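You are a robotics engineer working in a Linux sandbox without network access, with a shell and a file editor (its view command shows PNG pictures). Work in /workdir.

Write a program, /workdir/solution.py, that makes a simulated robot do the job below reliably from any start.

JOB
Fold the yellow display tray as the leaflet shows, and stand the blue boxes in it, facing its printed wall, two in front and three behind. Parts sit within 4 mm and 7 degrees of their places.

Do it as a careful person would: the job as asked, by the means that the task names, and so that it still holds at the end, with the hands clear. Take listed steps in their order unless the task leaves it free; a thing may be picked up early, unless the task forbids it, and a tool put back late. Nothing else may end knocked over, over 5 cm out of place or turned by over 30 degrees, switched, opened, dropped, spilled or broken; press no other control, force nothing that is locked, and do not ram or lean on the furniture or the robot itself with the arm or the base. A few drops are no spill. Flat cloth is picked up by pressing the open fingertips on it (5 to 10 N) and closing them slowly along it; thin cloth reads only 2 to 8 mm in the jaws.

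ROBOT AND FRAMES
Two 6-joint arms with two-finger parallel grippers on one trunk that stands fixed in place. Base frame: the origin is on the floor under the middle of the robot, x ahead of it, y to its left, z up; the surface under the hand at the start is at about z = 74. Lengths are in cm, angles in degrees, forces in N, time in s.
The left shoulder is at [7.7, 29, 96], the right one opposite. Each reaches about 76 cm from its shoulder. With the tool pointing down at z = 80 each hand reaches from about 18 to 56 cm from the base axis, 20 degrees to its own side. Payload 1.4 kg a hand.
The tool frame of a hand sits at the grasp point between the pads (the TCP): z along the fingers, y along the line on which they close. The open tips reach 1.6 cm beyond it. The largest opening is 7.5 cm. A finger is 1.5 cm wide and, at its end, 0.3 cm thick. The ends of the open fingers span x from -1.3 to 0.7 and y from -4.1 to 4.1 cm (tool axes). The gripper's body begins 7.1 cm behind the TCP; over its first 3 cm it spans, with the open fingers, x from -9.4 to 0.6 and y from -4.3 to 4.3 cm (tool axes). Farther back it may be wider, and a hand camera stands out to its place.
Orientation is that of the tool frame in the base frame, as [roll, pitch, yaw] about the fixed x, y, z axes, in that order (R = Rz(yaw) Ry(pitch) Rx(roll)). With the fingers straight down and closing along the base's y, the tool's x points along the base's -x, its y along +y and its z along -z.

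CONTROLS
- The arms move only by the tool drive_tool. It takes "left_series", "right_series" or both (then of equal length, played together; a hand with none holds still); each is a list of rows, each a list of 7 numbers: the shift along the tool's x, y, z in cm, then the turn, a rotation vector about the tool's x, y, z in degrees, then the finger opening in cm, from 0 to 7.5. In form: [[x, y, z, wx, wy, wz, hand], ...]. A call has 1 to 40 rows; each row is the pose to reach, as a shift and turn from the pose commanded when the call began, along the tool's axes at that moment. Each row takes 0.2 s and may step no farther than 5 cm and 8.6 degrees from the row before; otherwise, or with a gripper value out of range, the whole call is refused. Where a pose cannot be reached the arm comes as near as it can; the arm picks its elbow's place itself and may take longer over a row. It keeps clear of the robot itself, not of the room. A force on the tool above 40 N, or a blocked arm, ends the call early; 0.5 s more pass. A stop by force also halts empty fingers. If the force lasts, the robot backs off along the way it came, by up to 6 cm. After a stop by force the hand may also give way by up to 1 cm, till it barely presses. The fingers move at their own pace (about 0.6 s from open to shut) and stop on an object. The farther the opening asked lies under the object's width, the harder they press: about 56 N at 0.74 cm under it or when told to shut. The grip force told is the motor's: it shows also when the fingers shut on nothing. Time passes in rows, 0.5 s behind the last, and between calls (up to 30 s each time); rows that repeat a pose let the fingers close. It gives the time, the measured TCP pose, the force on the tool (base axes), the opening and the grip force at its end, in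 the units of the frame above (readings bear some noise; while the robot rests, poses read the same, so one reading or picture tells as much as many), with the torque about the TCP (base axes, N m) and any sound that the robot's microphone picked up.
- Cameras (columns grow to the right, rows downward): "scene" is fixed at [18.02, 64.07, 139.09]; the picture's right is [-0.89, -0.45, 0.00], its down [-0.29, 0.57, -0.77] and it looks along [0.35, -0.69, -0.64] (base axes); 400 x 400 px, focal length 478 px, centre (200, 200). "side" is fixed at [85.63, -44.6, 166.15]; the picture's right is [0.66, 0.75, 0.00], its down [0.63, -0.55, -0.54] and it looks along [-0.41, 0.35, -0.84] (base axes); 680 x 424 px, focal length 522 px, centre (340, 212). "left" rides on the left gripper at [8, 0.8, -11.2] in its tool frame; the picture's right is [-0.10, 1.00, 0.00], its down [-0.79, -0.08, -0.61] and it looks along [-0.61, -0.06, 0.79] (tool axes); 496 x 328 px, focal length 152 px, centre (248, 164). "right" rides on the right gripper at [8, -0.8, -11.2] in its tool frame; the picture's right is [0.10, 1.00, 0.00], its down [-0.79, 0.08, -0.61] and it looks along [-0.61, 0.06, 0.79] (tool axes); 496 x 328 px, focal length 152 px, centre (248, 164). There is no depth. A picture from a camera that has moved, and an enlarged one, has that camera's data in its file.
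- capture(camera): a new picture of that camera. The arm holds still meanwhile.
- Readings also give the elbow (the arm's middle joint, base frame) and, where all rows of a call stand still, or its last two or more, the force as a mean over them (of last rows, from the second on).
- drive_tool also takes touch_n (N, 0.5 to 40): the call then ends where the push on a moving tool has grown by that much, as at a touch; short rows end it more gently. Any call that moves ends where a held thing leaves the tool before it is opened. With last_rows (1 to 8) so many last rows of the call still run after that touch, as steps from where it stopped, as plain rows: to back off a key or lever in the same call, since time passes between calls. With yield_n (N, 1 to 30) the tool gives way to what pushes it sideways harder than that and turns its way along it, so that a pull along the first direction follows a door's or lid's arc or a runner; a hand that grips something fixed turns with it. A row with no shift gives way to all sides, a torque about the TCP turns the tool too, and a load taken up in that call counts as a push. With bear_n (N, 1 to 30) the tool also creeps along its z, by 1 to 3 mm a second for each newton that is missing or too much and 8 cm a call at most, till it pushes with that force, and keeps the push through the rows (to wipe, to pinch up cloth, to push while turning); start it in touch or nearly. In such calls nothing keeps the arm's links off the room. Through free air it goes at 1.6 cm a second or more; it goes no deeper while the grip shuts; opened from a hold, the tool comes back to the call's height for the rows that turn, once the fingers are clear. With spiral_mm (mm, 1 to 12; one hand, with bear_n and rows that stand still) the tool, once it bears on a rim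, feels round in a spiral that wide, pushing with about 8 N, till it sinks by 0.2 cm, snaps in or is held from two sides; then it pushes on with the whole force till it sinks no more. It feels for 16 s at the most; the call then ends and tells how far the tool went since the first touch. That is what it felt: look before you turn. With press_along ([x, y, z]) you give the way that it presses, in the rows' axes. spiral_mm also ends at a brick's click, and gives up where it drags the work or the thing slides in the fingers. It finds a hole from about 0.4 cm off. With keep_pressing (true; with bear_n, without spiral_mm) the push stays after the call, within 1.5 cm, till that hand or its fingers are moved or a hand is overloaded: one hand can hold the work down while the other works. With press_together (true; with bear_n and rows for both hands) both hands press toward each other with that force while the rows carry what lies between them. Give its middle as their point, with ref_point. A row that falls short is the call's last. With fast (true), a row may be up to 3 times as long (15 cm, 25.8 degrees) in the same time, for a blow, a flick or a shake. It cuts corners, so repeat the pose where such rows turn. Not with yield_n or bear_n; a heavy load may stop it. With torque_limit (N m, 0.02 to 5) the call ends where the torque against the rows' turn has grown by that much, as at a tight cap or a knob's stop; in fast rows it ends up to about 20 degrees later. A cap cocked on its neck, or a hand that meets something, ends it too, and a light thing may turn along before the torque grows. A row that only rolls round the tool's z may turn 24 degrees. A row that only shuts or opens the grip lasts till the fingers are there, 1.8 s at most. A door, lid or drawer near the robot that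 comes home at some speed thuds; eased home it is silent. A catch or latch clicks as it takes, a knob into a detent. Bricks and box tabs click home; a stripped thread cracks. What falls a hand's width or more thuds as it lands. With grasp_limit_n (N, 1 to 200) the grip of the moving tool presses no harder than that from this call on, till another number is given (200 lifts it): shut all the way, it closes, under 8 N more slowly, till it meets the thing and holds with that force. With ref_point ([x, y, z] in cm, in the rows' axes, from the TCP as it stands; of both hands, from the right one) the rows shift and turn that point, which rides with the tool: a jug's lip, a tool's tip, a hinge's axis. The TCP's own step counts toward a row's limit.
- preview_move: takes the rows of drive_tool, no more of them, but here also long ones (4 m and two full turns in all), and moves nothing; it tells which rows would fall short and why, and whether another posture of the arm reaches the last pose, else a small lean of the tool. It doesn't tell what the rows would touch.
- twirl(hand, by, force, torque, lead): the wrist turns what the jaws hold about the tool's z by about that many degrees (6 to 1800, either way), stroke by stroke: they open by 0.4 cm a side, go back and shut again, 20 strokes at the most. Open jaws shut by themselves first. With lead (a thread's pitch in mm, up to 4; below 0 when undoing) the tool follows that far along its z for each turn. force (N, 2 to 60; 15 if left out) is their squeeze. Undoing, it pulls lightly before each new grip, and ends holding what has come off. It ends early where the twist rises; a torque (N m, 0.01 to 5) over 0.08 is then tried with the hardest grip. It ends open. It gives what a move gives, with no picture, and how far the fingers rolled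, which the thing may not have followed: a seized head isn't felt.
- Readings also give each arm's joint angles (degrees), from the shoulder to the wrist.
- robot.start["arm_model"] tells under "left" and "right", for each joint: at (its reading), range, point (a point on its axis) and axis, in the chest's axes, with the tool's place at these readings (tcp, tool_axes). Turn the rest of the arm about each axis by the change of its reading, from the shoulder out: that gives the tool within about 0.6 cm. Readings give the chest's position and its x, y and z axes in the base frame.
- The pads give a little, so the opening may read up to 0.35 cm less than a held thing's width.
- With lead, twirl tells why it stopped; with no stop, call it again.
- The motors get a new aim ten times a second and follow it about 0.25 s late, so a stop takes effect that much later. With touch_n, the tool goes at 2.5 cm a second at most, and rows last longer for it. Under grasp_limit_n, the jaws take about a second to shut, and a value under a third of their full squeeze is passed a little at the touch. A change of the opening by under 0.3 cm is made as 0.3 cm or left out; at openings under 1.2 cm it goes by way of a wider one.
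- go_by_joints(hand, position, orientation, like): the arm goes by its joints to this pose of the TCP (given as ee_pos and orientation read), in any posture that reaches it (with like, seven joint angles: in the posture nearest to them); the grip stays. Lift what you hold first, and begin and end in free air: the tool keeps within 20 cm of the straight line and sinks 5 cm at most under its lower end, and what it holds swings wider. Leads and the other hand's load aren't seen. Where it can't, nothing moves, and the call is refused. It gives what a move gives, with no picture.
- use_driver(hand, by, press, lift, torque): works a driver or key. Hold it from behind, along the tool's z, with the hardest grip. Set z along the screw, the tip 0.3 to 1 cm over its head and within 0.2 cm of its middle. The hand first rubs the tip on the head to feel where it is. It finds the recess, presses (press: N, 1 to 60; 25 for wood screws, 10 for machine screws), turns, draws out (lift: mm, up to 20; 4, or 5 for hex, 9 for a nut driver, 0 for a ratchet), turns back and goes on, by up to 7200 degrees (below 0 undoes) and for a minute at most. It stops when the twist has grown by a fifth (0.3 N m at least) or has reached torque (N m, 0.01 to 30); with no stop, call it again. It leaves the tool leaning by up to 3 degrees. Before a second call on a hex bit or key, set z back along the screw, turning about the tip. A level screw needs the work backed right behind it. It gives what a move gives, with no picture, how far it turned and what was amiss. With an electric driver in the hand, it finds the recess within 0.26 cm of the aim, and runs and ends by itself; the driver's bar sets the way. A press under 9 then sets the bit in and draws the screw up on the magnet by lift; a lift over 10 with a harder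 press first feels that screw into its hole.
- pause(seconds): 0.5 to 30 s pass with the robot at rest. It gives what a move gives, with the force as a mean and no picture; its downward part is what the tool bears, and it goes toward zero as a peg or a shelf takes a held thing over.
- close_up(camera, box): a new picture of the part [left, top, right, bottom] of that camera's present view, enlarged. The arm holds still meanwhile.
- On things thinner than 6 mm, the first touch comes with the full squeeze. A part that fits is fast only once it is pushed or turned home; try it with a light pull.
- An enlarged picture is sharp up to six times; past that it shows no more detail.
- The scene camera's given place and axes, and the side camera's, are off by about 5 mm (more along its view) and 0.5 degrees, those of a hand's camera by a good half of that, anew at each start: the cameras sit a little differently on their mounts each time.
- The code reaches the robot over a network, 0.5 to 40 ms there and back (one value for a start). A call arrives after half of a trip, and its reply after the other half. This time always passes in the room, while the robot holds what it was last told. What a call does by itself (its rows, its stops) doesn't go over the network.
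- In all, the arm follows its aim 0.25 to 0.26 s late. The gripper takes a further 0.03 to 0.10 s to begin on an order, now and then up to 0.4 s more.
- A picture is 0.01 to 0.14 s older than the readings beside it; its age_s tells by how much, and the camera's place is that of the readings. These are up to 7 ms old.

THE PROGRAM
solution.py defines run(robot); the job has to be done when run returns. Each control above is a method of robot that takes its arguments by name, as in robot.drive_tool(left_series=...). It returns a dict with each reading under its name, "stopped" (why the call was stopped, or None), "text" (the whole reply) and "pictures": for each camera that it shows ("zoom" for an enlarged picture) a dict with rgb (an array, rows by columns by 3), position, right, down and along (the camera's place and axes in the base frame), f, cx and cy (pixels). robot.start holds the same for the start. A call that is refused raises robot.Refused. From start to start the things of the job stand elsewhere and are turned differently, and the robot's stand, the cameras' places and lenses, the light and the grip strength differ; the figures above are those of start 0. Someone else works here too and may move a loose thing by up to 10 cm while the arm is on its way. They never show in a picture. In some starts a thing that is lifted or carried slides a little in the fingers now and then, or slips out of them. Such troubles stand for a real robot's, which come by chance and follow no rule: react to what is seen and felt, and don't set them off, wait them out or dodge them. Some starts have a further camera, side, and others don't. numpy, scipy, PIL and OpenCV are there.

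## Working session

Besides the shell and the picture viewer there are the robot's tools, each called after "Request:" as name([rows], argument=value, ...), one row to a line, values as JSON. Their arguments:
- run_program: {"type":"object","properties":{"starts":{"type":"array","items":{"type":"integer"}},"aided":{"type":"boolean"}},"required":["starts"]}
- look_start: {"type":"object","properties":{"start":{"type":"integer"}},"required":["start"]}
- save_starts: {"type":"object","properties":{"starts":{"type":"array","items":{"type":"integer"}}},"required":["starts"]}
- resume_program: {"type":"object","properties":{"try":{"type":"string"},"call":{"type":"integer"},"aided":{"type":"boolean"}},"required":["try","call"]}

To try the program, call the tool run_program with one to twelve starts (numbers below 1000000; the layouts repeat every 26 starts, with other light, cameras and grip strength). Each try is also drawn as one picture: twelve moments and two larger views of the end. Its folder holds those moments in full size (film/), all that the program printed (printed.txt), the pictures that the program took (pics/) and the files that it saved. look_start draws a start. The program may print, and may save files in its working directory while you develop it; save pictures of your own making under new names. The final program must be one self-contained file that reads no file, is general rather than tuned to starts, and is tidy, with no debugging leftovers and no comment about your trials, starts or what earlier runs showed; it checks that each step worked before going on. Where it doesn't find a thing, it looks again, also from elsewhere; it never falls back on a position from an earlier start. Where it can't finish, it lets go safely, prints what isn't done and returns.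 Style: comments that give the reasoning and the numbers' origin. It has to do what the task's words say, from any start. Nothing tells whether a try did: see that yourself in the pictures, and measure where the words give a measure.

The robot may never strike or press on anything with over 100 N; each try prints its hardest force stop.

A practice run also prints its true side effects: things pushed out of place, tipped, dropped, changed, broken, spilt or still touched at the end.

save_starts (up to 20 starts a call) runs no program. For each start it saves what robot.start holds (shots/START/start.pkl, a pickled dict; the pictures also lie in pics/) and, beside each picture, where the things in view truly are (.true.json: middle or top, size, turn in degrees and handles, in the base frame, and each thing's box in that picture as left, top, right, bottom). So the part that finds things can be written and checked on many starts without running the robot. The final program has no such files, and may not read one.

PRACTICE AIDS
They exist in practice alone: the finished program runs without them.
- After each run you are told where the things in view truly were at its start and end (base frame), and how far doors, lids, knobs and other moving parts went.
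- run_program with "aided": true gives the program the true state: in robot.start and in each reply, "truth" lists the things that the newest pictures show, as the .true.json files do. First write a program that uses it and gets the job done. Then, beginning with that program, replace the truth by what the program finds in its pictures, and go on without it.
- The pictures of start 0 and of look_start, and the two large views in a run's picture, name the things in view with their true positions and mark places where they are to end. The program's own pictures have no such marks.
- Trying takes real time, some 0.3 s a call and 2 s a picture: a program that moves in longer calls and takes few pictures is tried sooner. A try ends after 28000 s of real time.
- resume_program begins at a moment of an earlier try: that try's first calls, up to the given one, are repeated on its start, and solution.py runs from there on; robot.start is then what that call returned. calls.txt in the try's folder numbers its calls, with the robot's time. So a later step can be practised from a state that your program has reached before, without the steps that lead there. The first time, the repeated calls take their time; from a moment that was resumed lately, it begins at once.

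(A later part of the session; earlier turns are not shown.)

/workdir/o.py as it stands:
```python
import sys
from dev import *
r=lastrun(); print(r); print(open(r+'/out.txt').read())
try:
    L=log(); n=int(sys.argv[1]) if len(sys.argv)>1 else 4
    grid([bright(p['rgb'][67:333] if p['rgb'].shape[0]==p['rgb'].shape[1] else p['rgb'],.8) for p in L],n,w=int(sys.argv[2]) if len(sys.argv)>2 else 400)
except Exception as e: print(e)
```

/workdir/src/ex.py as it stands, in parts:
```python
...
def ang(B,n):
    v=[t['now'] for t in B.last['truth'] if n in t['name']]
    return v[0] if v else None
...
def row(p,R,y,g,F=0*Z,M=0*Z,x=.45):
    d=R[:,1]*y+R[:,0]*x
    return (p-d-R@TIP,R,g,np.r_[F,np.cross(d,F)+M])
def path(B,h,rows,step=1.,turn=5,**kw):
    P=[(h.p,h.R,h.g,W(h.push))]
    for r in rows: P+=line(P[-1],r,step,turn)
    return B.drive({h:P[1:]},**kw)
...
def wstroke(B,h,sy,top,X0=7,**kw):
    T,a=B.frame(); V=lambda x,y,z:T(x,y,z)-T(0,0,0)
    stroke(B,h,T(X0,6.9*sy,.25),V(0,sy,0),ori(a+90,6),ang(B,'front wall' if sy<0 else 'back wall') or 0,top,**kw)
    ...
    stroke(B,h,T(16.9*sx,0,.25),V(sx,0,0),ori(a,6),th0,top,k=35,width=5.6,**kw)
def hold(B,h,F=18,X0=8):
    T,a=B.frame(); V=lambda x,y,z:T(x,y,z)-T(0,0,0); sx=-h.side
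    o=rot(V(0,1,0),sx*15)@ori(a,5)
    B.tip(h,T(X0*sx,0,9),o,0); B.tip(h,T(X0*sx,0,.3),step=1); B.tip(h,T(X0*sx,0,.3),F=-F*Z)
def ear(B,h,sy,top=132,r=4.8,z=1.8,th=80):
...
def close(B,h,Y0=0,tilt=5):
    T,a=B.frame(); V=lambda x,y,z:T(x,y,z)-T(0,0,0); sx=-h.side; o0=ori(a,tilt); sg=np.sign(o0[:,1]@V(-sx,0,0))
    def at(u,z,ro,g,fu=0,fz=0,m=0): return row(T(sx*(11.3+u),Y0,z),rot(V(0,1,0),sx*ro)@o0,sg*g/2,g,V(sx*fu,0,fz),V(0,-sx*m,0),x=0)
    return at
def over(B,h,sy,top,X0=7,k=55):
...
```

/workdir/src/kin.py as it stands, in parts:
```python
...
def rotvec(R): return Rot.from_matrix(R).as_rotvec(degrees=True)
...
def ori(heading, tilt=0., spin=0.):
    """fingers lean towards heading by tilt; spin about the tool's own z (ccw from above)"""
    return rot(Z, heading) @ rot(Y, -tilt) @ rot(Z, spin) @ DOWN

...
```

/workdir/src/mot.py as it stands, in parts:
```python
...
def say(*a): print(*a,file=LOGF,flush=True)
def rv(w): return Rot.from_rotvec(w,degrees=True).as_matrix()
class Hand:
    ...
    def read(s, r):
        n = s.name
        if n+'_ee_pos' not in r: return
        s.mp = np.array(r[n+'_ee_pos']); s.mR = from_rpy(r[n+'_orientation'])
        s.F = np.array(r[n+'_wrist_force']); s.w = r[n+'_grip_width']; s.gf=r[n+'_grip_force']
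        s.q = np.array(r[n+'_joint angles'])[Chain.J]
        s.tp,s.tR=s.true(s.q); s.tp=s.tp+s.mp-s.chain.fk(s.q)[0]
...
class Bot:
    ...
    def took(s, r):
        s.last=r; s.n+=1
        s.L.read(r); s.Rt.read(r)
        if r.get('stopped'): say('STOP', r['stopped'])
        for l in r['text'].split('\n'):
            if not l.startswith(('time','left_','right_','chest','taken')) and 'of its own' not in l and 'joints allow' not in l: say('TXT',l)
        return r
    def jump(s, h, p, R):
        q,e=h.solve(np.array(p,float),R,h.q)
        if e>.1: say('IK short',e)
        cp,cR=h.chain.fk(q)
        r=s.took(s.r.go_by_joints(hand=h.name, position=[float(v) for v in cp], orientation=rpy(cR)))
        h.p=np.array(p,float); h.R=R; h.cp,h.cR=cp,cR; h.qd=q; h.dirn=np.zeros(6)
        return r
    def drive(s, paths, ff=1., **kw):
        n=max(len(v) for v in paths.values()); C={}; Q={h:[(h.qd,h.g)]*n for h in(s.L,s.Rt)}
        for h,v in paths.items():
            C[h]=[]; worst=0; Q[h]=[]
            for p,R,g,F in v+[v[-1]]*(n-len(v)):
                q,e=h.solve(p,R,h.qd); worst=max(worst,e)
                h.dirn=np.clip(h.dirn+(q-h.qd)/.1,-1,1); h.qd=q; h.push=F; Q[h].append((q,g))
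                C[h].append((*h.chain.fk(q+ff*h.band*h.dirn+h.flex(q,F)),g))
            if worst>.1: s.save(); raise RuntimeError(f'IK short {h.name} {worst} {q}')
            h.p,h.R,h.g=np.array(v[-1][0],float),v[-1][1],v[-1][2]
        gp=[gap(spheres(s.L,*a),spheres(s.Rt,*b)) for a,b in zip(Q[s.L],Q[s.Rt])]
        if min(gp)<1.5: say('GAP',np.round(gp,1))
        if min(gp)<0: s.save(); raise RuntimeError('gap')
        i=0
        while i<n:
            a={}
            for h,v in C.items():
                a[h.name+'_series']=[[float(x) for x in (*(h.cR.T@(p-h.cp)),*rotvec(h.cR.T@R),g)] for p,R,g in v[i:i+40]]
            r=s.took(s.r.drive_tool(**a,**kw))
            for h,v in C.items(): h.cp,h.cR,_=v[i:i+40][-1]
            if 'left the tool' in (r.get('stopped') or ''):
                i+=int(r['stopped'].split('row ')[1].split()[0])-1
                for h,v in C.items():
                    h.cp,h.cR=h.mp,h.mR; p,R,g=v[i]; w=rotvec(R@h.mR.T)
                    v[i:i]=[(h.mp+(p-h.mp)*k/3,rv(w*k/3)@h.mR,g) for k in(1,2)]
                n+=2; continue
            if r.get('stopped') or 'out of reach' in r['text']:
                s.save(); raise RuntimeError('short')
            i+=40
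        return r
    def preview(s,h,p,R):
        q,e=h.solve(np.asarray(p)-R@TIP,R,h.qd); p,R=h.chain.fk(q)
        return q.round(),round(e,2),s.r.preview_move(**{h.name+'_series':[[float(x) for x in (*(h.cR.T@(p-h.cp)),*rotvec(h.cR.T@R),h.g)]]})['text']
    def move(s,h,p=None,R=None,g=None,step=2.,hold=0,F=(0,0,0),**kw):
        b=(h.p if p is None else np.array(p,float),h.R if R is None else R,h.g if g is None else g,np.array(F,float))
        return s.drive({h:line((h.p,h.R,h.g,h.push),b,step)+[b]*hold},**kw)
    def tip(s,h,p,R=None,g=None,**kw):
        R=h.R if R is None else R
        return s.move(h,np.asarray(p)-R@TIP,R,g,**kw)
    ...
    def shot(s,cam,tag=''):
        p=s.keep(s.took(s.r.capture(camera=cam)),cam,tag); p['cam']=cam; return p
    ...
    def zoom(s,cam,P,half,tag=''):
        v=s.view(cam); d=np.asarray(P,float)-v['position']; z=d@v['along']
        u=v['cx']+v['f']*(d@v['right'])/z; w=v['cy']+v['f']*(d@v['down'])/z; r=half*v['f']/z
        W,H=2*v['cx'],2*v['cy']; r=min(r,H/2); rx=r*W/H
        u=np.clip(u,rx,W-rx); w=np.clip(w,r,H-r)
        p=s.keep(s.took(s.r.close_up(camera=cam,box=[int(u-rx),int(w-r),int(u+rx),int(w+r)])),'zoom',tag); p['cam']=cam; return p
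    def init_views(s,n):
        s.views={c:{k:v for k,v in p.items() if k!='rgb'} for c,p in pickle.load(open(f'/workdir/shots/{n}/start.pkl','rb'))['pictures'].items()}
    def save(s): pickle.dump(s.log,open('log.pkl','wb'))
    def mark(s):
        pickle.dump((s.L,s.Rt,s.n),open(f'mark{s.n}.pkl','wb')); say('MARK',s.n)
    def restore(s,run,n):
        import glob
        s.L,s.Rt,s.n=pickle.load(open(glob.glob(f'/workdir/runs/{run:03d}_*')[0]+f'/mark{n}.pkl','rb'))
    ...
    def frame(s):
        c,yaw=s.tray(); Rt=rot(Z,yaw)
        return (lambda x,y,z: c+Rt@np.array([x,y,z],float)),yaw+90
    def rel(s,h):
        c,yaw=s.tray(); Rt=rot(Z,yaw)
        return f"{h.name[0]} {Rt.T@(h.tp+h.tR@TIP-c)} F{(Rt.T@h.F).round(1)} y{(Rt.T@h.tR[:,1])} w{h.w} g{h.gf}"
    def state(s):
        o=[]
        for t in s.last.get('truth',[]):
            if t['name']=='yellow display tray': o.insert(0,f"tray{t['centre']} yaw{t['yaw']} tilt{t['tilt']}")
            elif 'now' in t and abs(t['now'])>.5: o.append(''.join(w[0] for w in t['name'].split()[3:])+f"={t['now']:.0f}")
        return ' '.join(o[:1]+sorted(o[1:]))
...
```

Request:
resume_program(try="036_start11", call=112, aided=true)

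```text
start 11: the program crashed; ended at 292 s after 21 calls; force stops 0; side effects: offer tray is still touched; offer tray back is still touched; picture: runs/040_start11/film.png
truly, at the start (base frame, cm): yellow display tray middle [47.2, -6.9, 74.1], turned -91.0 degrees; cistern block box middle [40.4, 20.1, 78.1], turned -107.0 degrees; cistern block box middle [49.7, 25.2, 78.1], turned -81.0 degrees; cistern block box middle [28.3, -24.8, 78.1], turned -69.0 degrees; cistern block box middle [41.0, -40.0, 78.1], turned -106.0 degrees; cistern block box middle [57.0, -37.3, 78.1], turned -111.0 degrees; yellow display tray left front ear middle [38.1, 7.4, 74.1], turned to 0.0 degrees (shut 90.0, open 0.0); yellow display tray left outer wall middle [47.6, 7.1, 74.1], turned to 0.0 degrees (shut 90.0, open 0.0); yellow display tray left wall top middle [47.6, 10.1, 74.1], turned to 0.0 degrees (shut 90.0, open 0.0); yellow display tray front wall middle [37.7, -6.7, 74.1], turned to 0.0 degrees (shut 90.0, open 0.0); yellow display tray left inner wall middle [47.7, 13.0, 74.1], turned to 0.0 degrees (shut 90.0, open 0.0); yellow display tray left back ear middle [57.0, 6.9, 74.1], turned to 0.0 degrees (shut 90.0, open 0.0); yellow display tray back wall middle [56.8, -7.1, 74.1], turned to 0.0 degrees (shut 90.0, open 0.0); yellow display tray right front ear middle [37.5, -20.8, 74.1], turned to 0.0 degrees (shut 90.0, open 0.0); yellow display tray right outer wall middle [46.9, -20.9, 74.1], turned to 0.0 degrees (shut 90.0, open 0.0); yellow display tray right wall top middle [46.8, -23.9, 74.1], turned to 0.0 degrees (shut 90.0, open 0.0)
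truly, at the end (base frame, cm): yellow display tray middle [39.3, -3.0, 75.1], turned -95.0 degrees; cistern block box middle [57.7, 17.1, 78.1], turned -90.0 degrees; cistern block box middle [50.2, 25.6, 78.1], turned -81.0 degrees; cistern block box middle [51.5, -29.1, 78.1], turned -91.0 degrees; cistern block box middle [59.6, -26.9, 78.1], turned -90.0 degrees; cistern block box middle [57.0, -37.3, 78.1], turned -111.0 degrees; yellow display tray left outer wall middle [40.7, 10.9, 75.2], turned to 0.9 degrees (shut 90.0, open 0.0); yellow display tray back wall middle [44.1, -3.5, 77.9], turned to 130.7 degrees (shut 90.0, open 0.0); yellow display tray right back ear middle [42.9, -17.5, 77.8], turned to -1.8 degrees (shut 90.0, open 0.0); yellow display tray left wall top middle [40.9, 13.9, 75.2], turned to 0.3 degrees (shut 90.0, open 0.0); yellow display tray left front ear middle [32.6, 11.8, 76.4], turned to -0.7 degrees (shut 90.0, open 0.0); yellow display tray left back ear middle [45.6, 10.5, 77.8], turned to -0.9 degrees (shut 90.0, open 0.0); yellow display tray right outer wall middle [38.0, -16.9, 75.2], turned to 1.5 degrees (shut 90.0, open 0.0); yellow display tray left inner wall middle [41.1, 16.7, 76.1], turned to 19.7 degrees (shut 90.0, open 0.0); yellow display tray front wall middle [31.2, -2.2, 76.5], turned to 69.5 degrees (shut 90.0, open 0.0); yellow display tray right wall top middle [37.7, -19.9, 75.3], turned to 0.1 degrees (shut 90.0, open 0.0)
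truly, parts that move: yellow display tray left front ear turns from 90 (shut) to 0 (open) degrees: 0 at the start, -0.7 to 0 on the way, -0.7 at the end; yellow display tray left outer wall turns from 90 (shut) to 0 (open) degrees: 0 at the start, 0 to 0.9 on the way, 0.9 at the end; yellow display tray left wall top turns from 90 (shut) to 0 (open) degrees: 0 at the start, 0 to 0.3 on the way, 0.3 at the end; yellow display tray front wall turns from 90 (shut) to 0 (open) degrees: 0 at the start, 0 to 70.3 on the way, 69.5 at the end; yellow display tray left inner wall turns from 90 (shut) to 0 (open) degrees: 0 at the start, 0 to 19.7 on the way, 19.7 at the end; yellow display tray left back ear turns from 90 (shut) to 0 (open) degrees: 0 at the start, -0.9 to 1.2 on the way, -0.9 at the end; yellow display tray back wall turns from 90 (shut) to 0 (open) degrees: 0 at the start, 0 to 130.7 on the way, 130.7 at the end; yellow display tray right front ear turns from 90 (shut) to 0 (open) degrees: 0 at the start, 0 to 0 on the way, 0 at the end
Traceback (most recent call last):
  File "solution.py", line 6, in run
    wstroke(B,R,1,28,N=12); wstroke(B,R,1,52,N=22); over(B,R,1,55); B.mark()
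                                                    ~~~~^^^^^^^^^^
  File "/workdir/src/ex.py", line 106, in over
    path(B,h,[at(r,m) for r,m in zip(np.linspace(top,-8,9),np.linspace(1,0,9))]+[at(-8,0,2.5)]*2+[at(-8,0,2.5,7)],2,turn=8); B.shot(h.name); say('free',B.state())
    ~~~~^^^^^^^^^^^^^^^^^^^^^^^^^^^^^^^^^^^^^^^^^^^^^^^^^^^^^^^^^^^^^^^^^^^^^^^^^^^^^^^^^^^^^^^^^^^^^^^^^^^^^^^^^^^^^^^^^^^
  File "/workdir/src/ex.py", line 35, in path
    return B.drive({h:P[1:]},**kw)
           ~~~~~~~^^^^^^^^^^^^^^^^
  File "/workdir/src/mot.py", line 80, in drive
    r=s.took(s.r.drive_tool(**a,**kw))
             ~~~~~~~~~~~~~~^^^^^^^^^^
Refused: row 5 steps farther than a row can; nothing moved
```

```bash
cd /workdir; python3 o.py 4 400 | cut -c1-190
```

```text
/workdir/runs/040_start11
shut r [6.43 8.92 0.07] F[ 1.9 -1.5 24.2] y[ 0.01 -1.    0.04] w6.33 g13.8 tray[39.8, -3.0, 74.1] yaw-92.0 tilt0 bw=1 fw=70 lbe=1 lfe=-1 liw=20 low=1
rolled 28 r [6.81 8.11 1.38] F[ 0.7  4.3 19.3] y[ 0.   -0.9  -0.45] w5.88 g7.6 tray[39.8, -3.0, 74.1] yaw-92.0 tilt0 bw=36 fw=70 lbe=1 lfe=-1 liw=20 low=1
free tray[39.7, -3.0, 74.1] yaw-93.0 tilt0 bw=13 fw=70 lbe=1 lfe=-1 liw=20 low=1
shut r [6.32 9.37 0.16] F[ 2.9 -0.2 17.5] y[-0.   -1.    0.02] w4.96 g12.2 tray[39.6, -3.0, 74.2] yaw-93.0 tilt0 bw=15 fw=70 lbe=1 lfe=-1 liw=20 low=1
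rolled 52 r [6.62 7.86 2.78] F[-1.7 -0.9 17.9] y[-0.01 -0.59 -0.81] w3.48 g13.1 tray[39.5, -3.0, 74.2] yaw-93.0 tilt0 bw=77 fw=70 lbe=1 lfe=-1 liw=20 low=1
free tray[39.1, -2.9, 74.1] yaw-94.0 tilt0 bw=32 fw=70 lbe=1 lfe=-1 liw=20
STOP stopped in row 11 (right hand): the held thing left the tool; the commanded pose is now the measured one
TXT stopped in row 11 (right hand): the held thing left the tool; the commanded pose is now the measured one
shut r [6.69 7.23 0.33] F[-0.   0.1  6.8] y[-0.01 -1.   -0.05] w0.63 g3.6 tray[38.3, -2.7, 74.1] yaw-94.0 tilt0 bw=87 fw=70 lbe=1 lfe=-1 liw=20
rolled 55 r [6.52 6.61 2.74] F[0.2 0.1 6.9] y[-0.01 -0.53 -0.85] w0.78 g15.4 tray[39.3, -3.0, 75.1] yaw-95.0 tilt8 bw=131 fw=70 lbe=-1 lfe=-1 liw=20 low=1 rbe=-2 row=2

[Errno 2] No such file or directory: '/workdir/runs/040_start11/log.pkl'
```

```bash
cd /workdir; python3 - <<'E'
s=open('src/mot.py').read()
a=s.index("        i=0\n        while i<n:"); b=s.index("    def preview")
s=s[:a]+'''        H=(s.L,s.Rt); rows=[[C[h][i] if h in C else (h.cp,h.cR,h.g) for h in H] for i in range(n)]
        while rows:
            fine=[[(h.cp,h.cR,0) for h in H]]
            for nxt in rows:
                d=[(a[0],b[0]-a[0],a[1],rotvec(b[1]@a[1].T),b[2]) for a,b in zip(fine[-1],nxt)]
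                m=int(max(max(np.linalg.norm(e[1])/4.5,np.linalg.norm(e[3])/8.3) for e in d))+1
                fine+=[[(p+dp*k/m,rv(w*k/m)@R,g) for p,dp,R,w,g in d] for k in range(1,m+1)]
            rows=fine[1:]
            r=s.took(s.r.drive_tool(**{h.name+'_series':[[float(x) for x in (*(h.cR.T@(v[j][0]-h.cp)),*rotvec(h.cR.T@v[j][1]),v[j][2])] for v in rows[:40]] for j,h in enumerate(H) if h in C or np.linalg.norm(rows[-1][j][0]-h.cp)>.001},**kw))
            for h,v in zip(H,rows[:40][-1]): h.cp,h.cR,_=v
            if 'left the tool' in (r.get('stopped') or ''):
                say('after stop',s.L.F,s.Rt.F)
                rows=rows[int(r['stopped'].split('row ')[1].split()[0])-1:]
                for h in H:
                    if h in C or IDLE: h.cp,h.cR=h.mp,h.mR
                continue
            if r.get('stopped') or 'out of reach' in r['text']:
                s.save(); raise RuntimeError('short')
            rows=rows[40:]
        return r
'''+s[b:]+'IDLE=False\n'
s=s.replace("if not l.startswith(('time',","if not l.startswith(('stopped','time',")
open('src/mot.py','w').write(s)
E
cat > solution.py <<'E'
import sys; sys.path.insert(0,'/workdir/src')
from ex import *
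def run(robot):
    B=Bot(robot); B.init_views(11); B.restore(28,112); L,R=B.L,B.Rt
    B.move(R,R.p+Z); say('before',L.F)
    B.took(robot.drive_tool(right_series=[[0,0,-k*.5,0,0,0,3] for k in range(1,9)],touch_n=.5)); say('touch',L.F)
    B.jump(R,R.p,R.R); say('jump',L.F); B.move(R,R.p+Z); say('after',L.F)
E
```

```text
(no output)
```

Request:
resume_program(try="028_start11", call=112, aided=true)

```text
start 11: the program ran to its end; ended at 291 s after 4 calls; force stops 0; side effects: offer tray is still touched; picture: runs/041_start11/film.png
truly, at the start (base frame, cm): yellow display tray middle [47.2, -6.9, 74.1], turned -91.0 degrees; cistern block box middle [40.4, 20.1, 78.1], turned -107.0 degrees; cistern block box middle [49.7, 25.2, 78.1], turned -81.0 degrees; cistern block box middle [28.3, -24.8, 78.1], turned -69.0 degrees; cistern block box middle [41.0, -40.0, 78.1], turned -106.0 degrees; cistern block box middle [57.0, -37.3, 78.1], turned -111.0 degrees; yellow display tray left front ear middle [38.1, 7.4, 74.1], turned to 0.0 degrees (shut 90.0, open 0.0); yellow display tray left outer wall middle [47.6, 7.1, 74.1], turned to 0.0 degrees (shut 90.0, open 0.0); yellow display tray left wall top middle [47.6, 10.1, 74.1], turned to 0.0 degrees (shut 90.0, open 0.0); yellow display tray front wall middle [37.7, -6.7, 74.1], turned to 0.0 degrees (shut 90.0, open 0.0); yellow display tray left inner wall middle [47.7, 13.0, 74.1], turned to 0.0 degrees (shut 90.0, open 0.0); yellow display tray left back ear middle [57.0, 6.9, 74.1], turned to 0.0 degrees (shut 90.0, open 0.0); yellow display tray back wall middle [56.8, -7.1, 74.1], turned to 0.0 degrees (shut 90.0, open 0.0); yellow display tray right front ear middle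 [37.5, -20.8, 74.1], turned to 0.0 degrees (shut 90.0, open 0.0); yellow display tray right outer wall middle [46.9, -20.9, 74.1], turned to 0.0 degrees (shut 90.0, open 0.0); yellow display tray right wall top middle [46.8, -23.9, 74.1], turned to 0.0 degrees (shut 90.0, open 0.0)
truly, at the end (base frame, cm): yellow display tray middle [41.9, -7.7, 74.1], turned -97.0 degrees; cistern block box middle [36.2, 22.7, 78.1], turned -155.0 degrees; cistern block box middle [49.7, 25.2, 78.1], turned -81.0 degrees; cistern block box middle [25.3, -25.0, 78.1], turned -78.0 degrees; cistern block box middle [41.0, -40.0, 78.1], turned -106.0 degrees; cistern block box middle [57.0, -37.3, 78.1], turned -111.0 degrees; yellow display tray left outer wall middle [43.6, 6.2, 74.2], turned to 0.1 degrees (shut 90.0, open 0.0); yellow display tray right front ear middle [35.7, -18.5, 77.5], turned to 81.0 degrees (shut 90.0, open 0.0); yellow display tray left wall top middle [44.0, 9.1, 74.2], turned to -0.0 degrees (shut 90.0, open 0.0); yellow display tray left front ear middle [36.0, 7.2, 76.5], turned to -0.1 degrees (shut 90.0, open 0.0); yellow display tray left back ear middle [51.3, 5.3, 76.5], turned to 0.2 degrees (shut 90.0, open 0.0); yellow display tray front wall middle [34.2, -6.8, 76.7], turned to 71.0 degrees (shut 90.0, open 0.0); yellow display tray left inner wall middle [44.3, 12.0, 74.2], turned to 0.1 degrees (shut 90.0, open 0.0); yellow display tray back wall middle [49.6, -8.7, 76.7], turned to 71.2 degrees (shut 90.0, open 0.0); yellow display tray right outer wall middle [40.2, -21.6, 74.2], turned to 0.0 degrees (shut 90.0, open 0.0); yellow display tray right wall top middle [39.8, -24.6, 74.2], turned to 0.8 degrees (shut 90.0, open 0.0)
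truly, parts that move: yellow display tray left front ear turns from 90 (shut) to 0 (open) degrees: 0 at the start, -0.1 to 0 on the way, -0.1 at the end; yellow display tray left outer wall turns from 90 (shut) to 0 (open) degrees: 0 at the start, 0 to 0.1 on the way, 0.1 at the end; yellow display tray left wall top turns from 90 (shut) to 0 (open) degrees: 0 at the start, 0 to 0 on the way, -0 at the end; yellow display tray front wall turns from 90 (shut) to 0 (open) degrees: 0 at the start, 0 to 71 on the way, 71 at the end; yellow display tray left inner wall turns from 90 (shut) to 0 (open) degrees: 0 at the start, 0 to 0.1 on the way, 0.1 at the end; yellow display tray left back ear turns from 90 (shut) to 0 (open) degrees: 0 at the start, 0 to 0.2 on the way, 0.2 at the end; yellow display tray back wall turns from 90 (shut) to 0 (open) degrees: 0 at the start, 0 to 71.2 on the way, 71.2 at the end; yellow display tray right front ear turns from 90 (shut) to 0 (open) degrees: 0 at the start, 0 to 81 on the way, 81 at the end
```

```bash
cd /workdir; python3 o.py 4 400 | cut -c1-190
```

```text
/workdir/runs/041_start11
before [ 0.   0.2 19.9]
STOP stopped in row 2 (right hand): the force on the tool changed by as much as was asked; the commanded pose now lies on the row's line, as far along as the tool got
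touch [0.3 0.4 0.6]
jump [ 0.7 -0.6  0.3]
after [-0.1 -0.5  0.4]

[Errno 2] No such file or directory: '/workdir/runs/041_start11/log.pkl'
```

```bash
cd /workdir
python3 - <<'E'
s=open('src/mot.py').read()
s=s.replace("IDLE=False\n","").replace("                    if h in C or IDLE: h.cp","                    h.cp").replace("                say('after stop',s.L.F,s.Rt.F)\n","")
s=s.replace("        h.p=np.array(p,float); h.R=R; h.cp,h.cR=cp,cR;","        for o in(s.L,s.Rt): o.cp,o.cR,o.p,o.R,o.qd,o.push=o.mp,o.mR,o.tp,o.tR,o.q,np.zeros(3)\n        h.p=np.array(p,float); h.R=R; h.cp,h.cR=cp,cR;")
open('src/mot.py','w').write(s)
s=open('src/ex.py').read()
s=s.replace("T(X0*sx,0,","T(X0*sx,-.6,")
open('src/ex.py','w').write(s)
E
cat > solution.py <<'E'
import sys; sys.path.insert(0,'/workdir/src')
from ex import *
def run(robot):
    B=Bot(robot); B.init_views(11); B.restore(36,112); L,R=B.L,B.Rt
    B.jump(R,R.p,R.R); hold(B,L,F=17,X0=9); say(B.rel(L))
    wstroke(B,R,1,28,N=12); wstroke(B,R,1,52,N=22); over(B,R,1,55); B.mark()
    ear(B,R,-1); ear(B,R,1,th=88); B.mark()
    at=close(B,R); path(B,R,[at(12.5,8,35,0)],2); path(B,R,[at(12.5,.7,35,0)]); B.zoom("right",B.frame()[0](22,0,1),5); hold(B,L,F=20,X0=4); B.mark()
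    B.save()
E
```

```text
(no output)
```

Request:
resume_program(try="036_start11", call=112, aided=true)

```text
start 11: the program ran to its end; ended at 358 s after 45 calls; force stops 0; side effects: offer tray is still touched; picture: runs/042_start11/film.png
truly, at the start (base frame, cm): yellow display tray middle [47.2, -6.9, 74.1], turned -91.0 degrees; cistern block box middle [40.4, 20.1, 78.1], turned -107.0 degrees; cistern block box middle [49.7, 25.2, 78.1], turned -81.0 degrees; cistern block box middle [28.3, -24.8, 78.1], turned -69.0 degrees; cistern block box middle [41.0, -40.0, 78.1], turned -106.0 degrees; cistern block box middle [57.0, -37.3, 78.1], turned -111.0 degrees; yellow display tray left front ear middle [38.1, 7.4, 74.1], turned to 0.0 degrees (shut 90.0, open 0.0); yellow display tray left outer wall middle [47.6, 7.1, 74.1], turned to 0.0 degrees (shut 90.0, open 0.0); yellow display tray left wall top middle [47.6, 10.1, 74.1], turned to 0.0 degrees (shut 90.0, open 0.0); yellow display tray front wall middle [37.7, -6.7, 74.1], turned to 0.0 degrees (shut 90.0, open 0.0); yellow display tray left inner wall middle [47.7, 13.0, 74.1], turned to 0.0 degrees (shut 90.0, open 0.0); yellow display tray left back ear middle [57.0, 6.9, 74.1], turned to 0.0 degrees (shut 90.0, open 0.0); yellow display tray back wall middle [56.8, -7.1, 74.1], turned to 0.0 degrees (shut 90.0, open 0.0); yellow display tray right front ear middle [37.5, -20.8, 74.1], turned to 0.0 degrees (shut 90.0, open 0.0); yellow display tray right outer wall middle [46.9, -20.9, 74.1], turned to 0.0 degrees (shut 90.0, open 0.0); yellow display tray right wall top middle [46.8, -23.9, 74.1], turned to 0.0 degrees (shut 90.0, open 0.0)
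truly, at the end (base frame, cm): yellow display tray middle [39.1, -3.0, 74.1], turned -94.0 degrees; cistern block box middle [57.7, 17.1, 78.1], turned -90.0 degrees; cistern block box middle [50.2, 25.6, 78.1], turned -81.0 degrees; cistern block box middle [51.5, -29.1, 78.1], turned -91.0 degrees; cistern block box middle [59.6, -26.9, 78.1], turned -90.0 degrees; cistern block box middle [57.0, -37.3, 78.1], turned -111.0 degrees; yellow display tray right inner wall middle [37.8, -22.8, 75.1], turned to 20.2 degrees (shut 90.0, open 0.0); yellow display tray right wall top middle [38.0, -20.0, 74.2], turned to 0.2 degrees (shut 90.0, open 0.0); yellow display tray front wall middle [31.3, -2.5, 76.6], turned to 69.0 degrees (shut 90.0, open 0.0); yellow display tray left outer wall middle [40.1, 10.9, 74.2], turned to 0.8 degrees (shut 90.0, open 0.0); yellow display tray back wall middle [46.9, -3.6, 76.7], turned to 71.3 degrees (shut 90.0, open 0.0); yellow display tray right outer wall middle [38.2, -17.0, 74.2], turned to 0.4 degrees (shut 90.0, open 0.0); yellow display tray left front ear middle [32.3, 11.5, 76.5], turned to -0.7 degrees (shut 90.0, open 0.0); yellow display tray left wall top middle [40.3, 13.9, 74.2], turned to 0.2 degrees (shut 90.0, open 0.0); yellow display tray left back ear middle [47.8, 10.5, 76.5], turned to -1.4 degrees (shut 90.0, open 0.0); yellow display tray right front ear middle [33.3, -14.6, 77.6], turned to 72.0 degrees (shut 90.0, open 0.0)
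truly, parts that move: yellow display tray left front ear turns from 90 (shut) to 0 (open) degrees: 0 at the start, -0.7 to 0 on the way, -0.7 at the end; yellow display tray left outer wall turns from 90 (shut) to 0 (open) degrees: 0 at the start, 0 to 1 on the way, 0.8 at the end; yellow display tray left wall top turns from 90 (shut) to 0 (open) degrees: 0 at the start, 0 to 0.2 on the way, 0.2 at the end; yellow display tray front wall turns from 90 (shut) to 0 (open) degrees: 0 at the start, 0 to 70.3 on the way, 69 at the end; yellow display tray left inner wall turns from 90 (shut) to 0 (open) degrees: 0 at the start, 0 to 19.7 on the way, 19.7 at the end; yellow display tray left back ear turns from 90 (shut) to 0 (open) degrees: 0 at the start, -2.5 to 1.2 on the way, -1.4 at the end; yellow display tray back wall turns from 90 (shut) to 0 (open) degrees: 0 at the start, 0 to 135.1 on the way, 71.3 at the end; yellow display tray right front ear turns from 90 (shut) to 0 (open) degrees: 0 at the start, 0 to 141.7 on the way, 72 at the end
```

```bash
cd /workdir; python3 o.py 4 400 | cut -c1-190
```

```text
/workdir/runs/042_start11
l [-9.59 -0.73 -0.03] F[-1.4 -1.2 20. ] y[-0.97 -0.   -0.23] w0.0 g0.2
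shut r [6.44 8.9  0.04] F[-1.9  2.8 23.6] y[ 0.   -1.    0.05] w6.33 g9.2 tray[39.8, -3.0, 74.1] yaw-92.0 tilt0 fw=70 lbe=1 lfe=-1 liw=20 low=1
rolled 28 r [6.77 8.13 1.41] F[-1.7  5.  18.5] y[ 0.   -0.89 -0.45] w5.81 g7.5 tray[39.8, -3.0, 74.1] yaw-92.0 tilt0 bw=36 fw=70 lbe=1 lfe=-1 liw=20 low=1
free tray[39.8, -3.0, 74.1] yaw-92.0 tilt0 bw=12 fw=70 lbe=1 lfe=-1 liw=20 low=1
shut r [6.48 9.4  0.14] F[-2.2  6.7 18.2] y[-0.   -1.    0.02] w5.0 g19.4 tray[39.7, -3.0, 74.1] yaw-92.0 tilt0 bw=14 fw=70 lbe=1 lfe=-1 liw=20 low=1
rolled 52 r [6.6  8.06 2.83] F[ 2.4 -0.  16.7] y[-0.01 -0.59 -0.81] w3.55 g11.2 tray[39.7, -3.0, 74.1] yaw-92.0 tilt0 bw=75 fw=70 lbe=1 lfe=-1 liw=20 low=1
free tray[39.7, -3.0, 74.1] yaw-93.0 tilt0 bw=35 fw=70 lbe=1 lfe=-1 liw=20 low=1
STOP stopped in row 10 (right hand): the held thing left the tool; the commanded pose is now the measured one
shut r [6.64 7.24 0.35] F[ 0.2 -0.1  7. ] y[-0.   -1.   -0.08] w0.63 g2.7 tray[39.6, -3.0, 74.1] yaw-93.0 tilt0 bw=88 fw=70 lbe=1 lfe=-1 liw=20 low=1
STOP stopped in row 20 (right hand): the held thing left the tool; the commanded pose is now the measured one
rolled 55 r [6.56 6.63 1.22] F[0.2 1.7 3.9] y[-0.01 -0.55 -0.84] w0.81 g16.2 tray[39.3, -3.2, 74.3] yaw-94.0 tilt1 bw=135 fw=70 lbe=-2 lfe=-1 liw=20 low=1 rbe=-2
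STOP stopped in row 4 (right hand): the held thing left the tool; the commanded pose is now the measured one
free tray[39.3, -3.2, 74.1] yaw-94.0 tilt0 bw=74 fw=70 lbe=-1 lfe=-1 liw=20 low=1 rbe=-1
MARK 139
ear 132 r [ 6.61 -4.59  2.5 ] F[-0.8  0.2  0. ] y[-0.74 -0.66 -0.08] w1.18 g0.3 tray[39.3, -3.2, 74.1] yaw-94.0 tilt0 bw=74 fw=70 lbe=-1 lfe=-1 liw=20 low=1 rfe=142
free tray[39.3, -3.2, 74.1] yaw-94.0 tilt0 fw=69 lbe=-1 lfe=-1 liw=20 low=1 rfe=72 riw=20
ear 132 r [6.74 4.65 2.32] F[ 2.7 -3.3  1.2] y[-0.74  0.67  0.01] w1.18 g0.5 tray[39.3, -3.2, 74.1] yaw-94.0 tilt0 bw=72 lbe=-1 lfe=-1 liw=20 low=1 rbe=141 rfe=72
free tray[39.3, -3.2, 74.1] yaw-94.0 tilt0 lbe=-1 lfe=-1 liw=20 low=1 rbe=74 rfe=72 riw=20
MARK 151
MARK 157
```

```bash
cd /workdir
cat > solution.py <<'E'
import sys; sys.path.insert(0,'/workdir/src')
from ex import *
def run(robot):
    B=Bot(robot); B.init_views(11); B.restore(42,157); L,R=B.L,B.Rt
    at=close(B,R); T,a=B.frame()
    for i,A in enumerate(([(9.3,.7,38,0,-1)],[(8.8,3,38,0,-1,1),(7.6,4.9,38,0,-1.5,1)],[(6.3,6.4,38,0,-2),(4.7,7.4,38,0,-2.5)],[(2.8,8.1,38,2,-2.5),(.8,8.3,38,4.3,-2.5,-2)],
        [(-1.9,7.1,35,4.3,-3,-4)],[(-3,5.7,25,4,-4,-5)],[(-3.3,3.6,12,3.6,-4,-4)],[(-2,2.3,5,2.15,-4,-2)],[(-.85,1.9,0,.8,-3,-2,20)]*3)):
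        path(B,R,[at(*v) for v in A],grasp_limit_n=40); B.zoom('scene',T(13,0,3),11); say(A[-1],B.rel(R),B.state())
    B.save()
E
```

```text
(no output)
```

Request:
resume_program(try="042_start11", call=157, aided=true)

```text
start 11: the program ran to its end; ended at 370 s after 18 calls; force stops 0; side effects: offer tray is still touched; offer tray right roll is still touched; offer tray right inner is still touched; picture: runs/043_start11/film.png
truly, at the start (base frame, cm): yellow display tray middle [47.2, -6.9, 74.1], turned -91.0 degrees; cistern block box middle [40.4, 20.1, 78.1], turned -107.0 degrees; cistern block box middle [49.7, 25.2, 78.1], turned -81.0 degrees; cistern block box middle [28.3, -24.8, 78.1], turned -69.0 degrees; cistern block box middle [41.0, -40.0, 78.1], turned -106.0 degrees; cistern block box middle [57.0, -37.3, 78.1], turned -111.0 degrees; yellow display tray left front ear middle [38.1, 7.4, 74.1], turned to 0.0 degrees (shut 90.0, open 0.0); yellow display tray left outer wall middle [47.6, 7.1, 74.1], turned to 0.0 degrees (shut 90.0, open 0.0); yellow display tray left wall top middle [47.6, 10.1, 74.1], turned to 0.0 degrees (shut 90.0, open 0.0); yellow display tray front wall middle [37.7, -6.7, 74.1], turned to 0.0 degrees (shut 90.0, open 0.0); yellow display tray left inner wall middle [47.7, 13.0, 74.1], turned to 0.0 degrees (shut 90.0, open 0.0); yellow display tray left back ear middle [57.0, 6.9, 74.1], turned to 0.0 degrees (shut 90.0, open 0.0); yellow display tray back wall middle [56.8, -7.1, 74.1], turned to 0.0 degrees (shut 90.0, open 0.0); yellow display tray right front ear middle [37.5, -20.8, 74.1], turned to 0.0 degrees (shut 90.0, open 0.0); yellow display tray right outer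 wall middle [46.9, -20.9, 74.1], turned to 0.0 degrees (shut 90.0, open 0.0); yellow display tray right wall top middle [46.8, -23.9, 74.1], turned to 0.0 degrees (shut 90.0, open 0.0)
truly, at the end (base frame, cm): yellow display tray middle [39.2, -3.0, 74.1], turned -94.0 degrees; cistern block box middle [57.7, 17.1, 78.1], turned -90.0 degrees; cistern block box middle [50.2, 25.6, 78.1], turned -81.0 degrees; cistern block box middle [51.5, -29.1, 78.1], turned -91.0 degrees; cistern block box middle [59.6, -26.9, 78.1], turned -90.0 degrees; cistern block box middle [57.0, -37.3, 78.1], turned -111.0 degrees; yellow display tray right wall top middle [38.5, -12.7, 79.5], turned to 16.3 degrees (shut 90.0, open 0.0); yellow display tray right inner wall middle [38.7, -9.9, 79.7], turned to 59.8 degrees (shut 90.0, open 0.0); yellow display tray right outer wall middle [38.5, -13.6, 76.7], turned to 105.9 degrees (shut 90.0, open 0.0); yellow display tray right front ear middle [32.3, -11.0, 77.1], turned to 146.9 degrees (shut 90.0, open 0.0); yellow display tray right back ear middle [45.0, -11.8, 77.1], turned to 149.0 degrees (shut 90.0, open 0.0); yellow display tray front wall middle [31.3, -2.5, 76.6], turned to 67.8 degrees (shut 90.0, open 0.0); yellow display tray left outer wall middle [40.1, 10.9, 74.2], turned to 0.9 degrees (shut 90.0, open 0.0); yellow display tray back wall middle [47.0, -3.5, 76.6], turned to 68.5 degrees (shut 90.0, open 0.0); yellow display tray left front ear middle [32.2, 11.5, 76.5], turned to -0.7 degrees (shut 90.0, open 0.0); yellow display tray left wall top middle [40.3, 13.9, 74.2], turned to 0.2 degrees (shut 90.0, open 0.0)
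truly, parts that move: yellow display tray left front ear turns from 90 (shut) to 0 (open) degrees: 0 at the start, -0.7 to 0 on the way, -0.7 at the end; yellow display tray left outer wall turns from 90 (shut) to 0 (open) degrees: 0 at the start, 0 to 1 on the way, 0.9 at the end; yellow display tray left wall top turns from 90 (shut) to 0 (open) degrees: 0 at the start, 0 to 0.2 on the way, 0.2 at the end; yellow display tray front wall turns from 90 (shut) to 0 (open) degrees: 0 at the start, 0 to 70.5 on the way, 67.8 at the end; yellow display tray left inner wall turns from 90 (shut) to 0 (open) degrees: 0 at the start, 0 to 19.7 on the way, 19.7 at the end; yellow display tray left back ear turns from 90 (shut) to 0 (open) degrees: 0 at the start, -2.5 to 1.2 on the way, -1.4 at the end; yellow display tray back wall turns from 90 (shut) to 0 (open) degrees: 0 at the start, 0 to 135.1 on the way, 68.5 at the end; yellow display tray right front ear turns from 90 (shut) to 0 (open) degrees: 0 at the start, 0 to 146.9 on the way, 146.9 at the end
```

```bash
cd /workdir; python3 o.py 3 500 | cut -c1-220 | sed 's/lbe=[-0-9]* //; s/lfe=[-0-9]* //; s/liw=[-0-9]* //; s/low=[-0-9]* //'
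```

```text
/workdir/runs/043_start11
(9.3, 0.7, 38, 0, -1) r [20.91 -0.    0.65] F[ 3.5  2.7 -0.6] y[-0.79  0.    0.61] w0.0 g14.8 tray[39.1, -3.0, 74.1] yaw-94.0 tilt0 bw=71 fw=69 rbe=74 rfe=72 riw=30 rwt=2
(7.6, 4.9, 38, 0, -1.5, 1) r [18.86 -0.2   4.73] F[ 2.3  1.9 -2.5] y[-0.78  0.    0.62] w0.0 g13.8 tray[39.1, -3.0, 74.1] yaw-94.0 tilt0 bw=71 fw=69 rbe=74 rfe=72 riw=39 row=17 rwt=7
(4.7, 7.4, 38, 0, -2.5) r [15.8  -0.14  7.38] F[ 3.7  3.7 -1.2] y[-0.78  0.    0.62] w0.0 g14.6 tray[39.1, -3.0, 74.1] yaw-94.0 tilt0 bw=71 fw=69 rbe=74 rfe=72 riw=44 row=41 rwt=9
(0.8, 8.3, 38, 4.3, -2.5, -2) r [13.47 -0.3   7.01] F[ 2.3 -3.4  4.1] y[-0.78 -0.    0.63] w4.29 g0.3 tray[39.1, -3.0, 74.1] yaw-94.0 tilt0 bw=70 fw=67 rbe=79 rfe=77 riw=54 row=63 rwt=12
(-1.9, 7.1, 35, 4.3, -3, -4) r [10.61 -0.26  5.91] F[ 1.9 -2.9  4.3] y[-0.81 -0.    0.59] w4.29 g0.8 tray[39.1, -3.0, 74.1] yaw-94.0 tilt0 bw=70 fw=67 rbe=86 rfe=86 riw=69 row=80 rwt=13
(-3, 5.7, 25, 4, -4, -5) r [ 9.5  -0.29  5.69] F[ 5.4 -4.7  8.2] y[-0.89  0.    0.46] w4.0 g0.9 tray[39.1, -3.0, 74.1] yaw-94.0 tilt0 bw=71 fw=68 rbe=98 rfe=105 riw=67 row=93 rwt=11
(-3.3, 3.6, 12, 3.6, -4, -4) r [ 9.3  -0.29  5.93] F[ 9.  -3.4 17.3] y[-0.96  0.01  0.27] w3.59 g0.0 tray[39.1, -3.0, 74.1] yaw-94.0 tilt0 bw=71 fw=69 rbe=101 rfe=108 riw=66 row=94 rwt=14
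(-2, 2.3, 5, 2.15, -4, -2) r [ 9.02 -0.35  5.74] F[ 9.2 -2.9 17.9] y[-0.98  0.01  0.19] w3.03 g37.5 tray[39.2, -3.0, 74.1] yaw-94.0 tilt0 bw=70 fw=70 rbe=120 rfe=115 riw=74 row=99 rwt=7
(-0.85, 1.9, 0, 0.8, -3, -2, 20) r [ 9.13 -0.02  5.78] F[ 3.7 -5.1 21. ] y[-1.   -0.01  0.07] w0.81 g4.1 tray[39.2, -3.0, 74.1] yaw-94.0 tilt0 bw=68 fw=68 rbe=149 rfe=147 riw=60 row=106 rwt=16
```

View /workdir/pics/m.png

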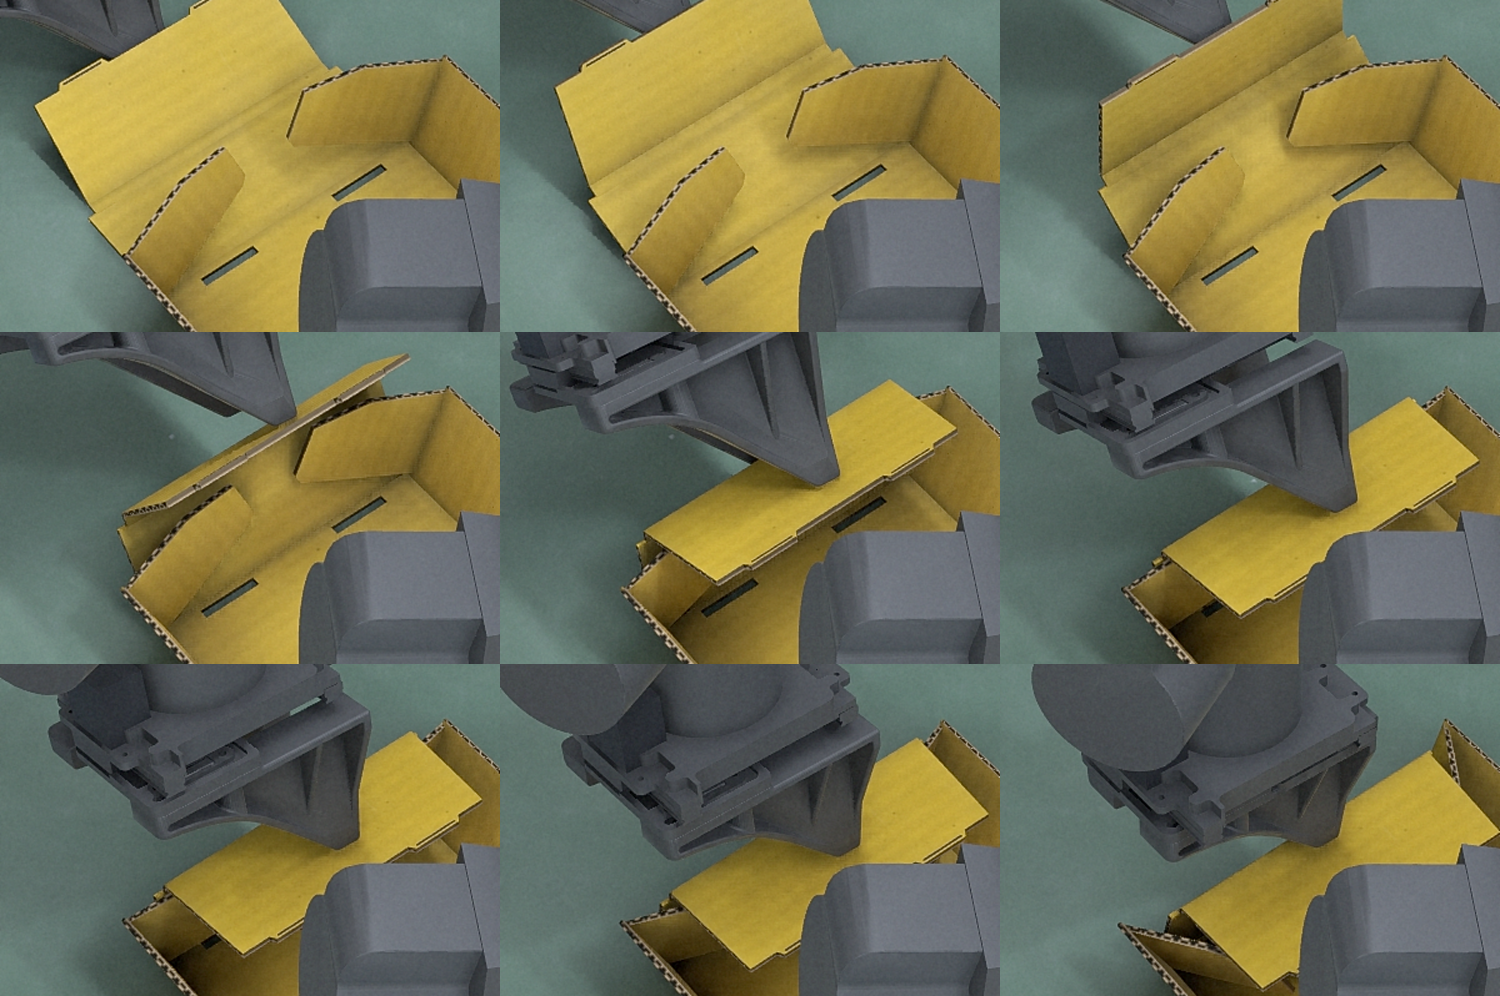

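```bash
cd /workdir
cat >> src/ex.py <<'E'
def flatten(B,h,sy,top=158,X0=6,k=55,r=4.4):
    T,a=B.frame(); V=lambda x,y,z:T(x,y,z)-T(0,0,0); H=T(X0,6.9*sy,.125); out=V(0,sy,0); o=ori(a+90,6); sg=np.sign(o[:,1]@-out)
    th0=ang(B,'front wall' if sy<0 else 'back wall'); g=3.2
    def at(th,m=0,off=0*Z):
        t=np.radians(th); e=out*np.cos(t)+Z*np.sin(t); n=-out*np.sin(t)+Z*np.cos(t)
        return row(H+r*e-.125*n+off,o,-sg*g/2,g,k*np.radians(m)/r*(n-.3*e*np.clip((th-90)/20,0,1)))
    path(B,h,[at(th0-15,0,4*Z)],2); path(B,h,[at(th0-15)]); off=0*Z
    for th in (95,110,122,134,146,top):
        path(B,h,[at(th,min(th-th0,.4*th+7),off)]); e=h.p-off-h.tp; off=off+.7*out*(e@out); say(th,round(e@out,2),B.rel(h),B.state())
    rest=.6*(top-12)
    path(B,h,[at(th,max(0,th-rest)*.7) for th in np.linspace(top,rest-8,8)[1:]]+[at(rest-8,0,4*Z)],1.5); B.shot(h.name); say('free',B.state())
E
sed -i 's/def hold(B,h,F=18,X0=8)/def hold(B,h,F=18,X0=8,Y0=-.6)/; s/T(X0\*sx,-.6,/T(X0*sx,Y0,/g' src/ex.py
python3 - <<'E'
s=open('/workdir/src/ex.py').read()
s=s.replace("    B.tip(h,T(X0*sx,Y0,9),o,0);","    B.move(h); B.move(h,h.p+Z); B.tip(h,T(X0*sx,Y0,max(2,h.p[2]-75.6)),o,0);")
open('/workdir/src/ex.py','w').write(s)
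s=open('/workdir/src/mot.py').read()
s=s.replace("abs(t['now'])>.5","abs(t['now'])>2.5")
open('/workdir/src/mot.py','w').write(s)
E
cat > solution.py <<'E'
import sys; sys.path.insert(0,'/workdir/src')
from ex import *
def run(robot):
    B=Bot(robot); B.init_views(11); B.restore(42,139); L,R=B.L,B.Rt
    hold(B,L,20,8,-2); flatten(B,R,1); hold(B,L,20,8,.5); flatten(B,R,-1); B.mark()
    ear(B,R,-1,th=84); ear(B,R,1,th=86); B.mark()
    at=close(B,R); path(B,R,[at(12.5,8,35,0)],2); path(B,R,[at(12.5,.7,35,0)]); hold(B,L,F=20,X0=4); B.mark()
    B.save()
E
```

```text
(no output)
```

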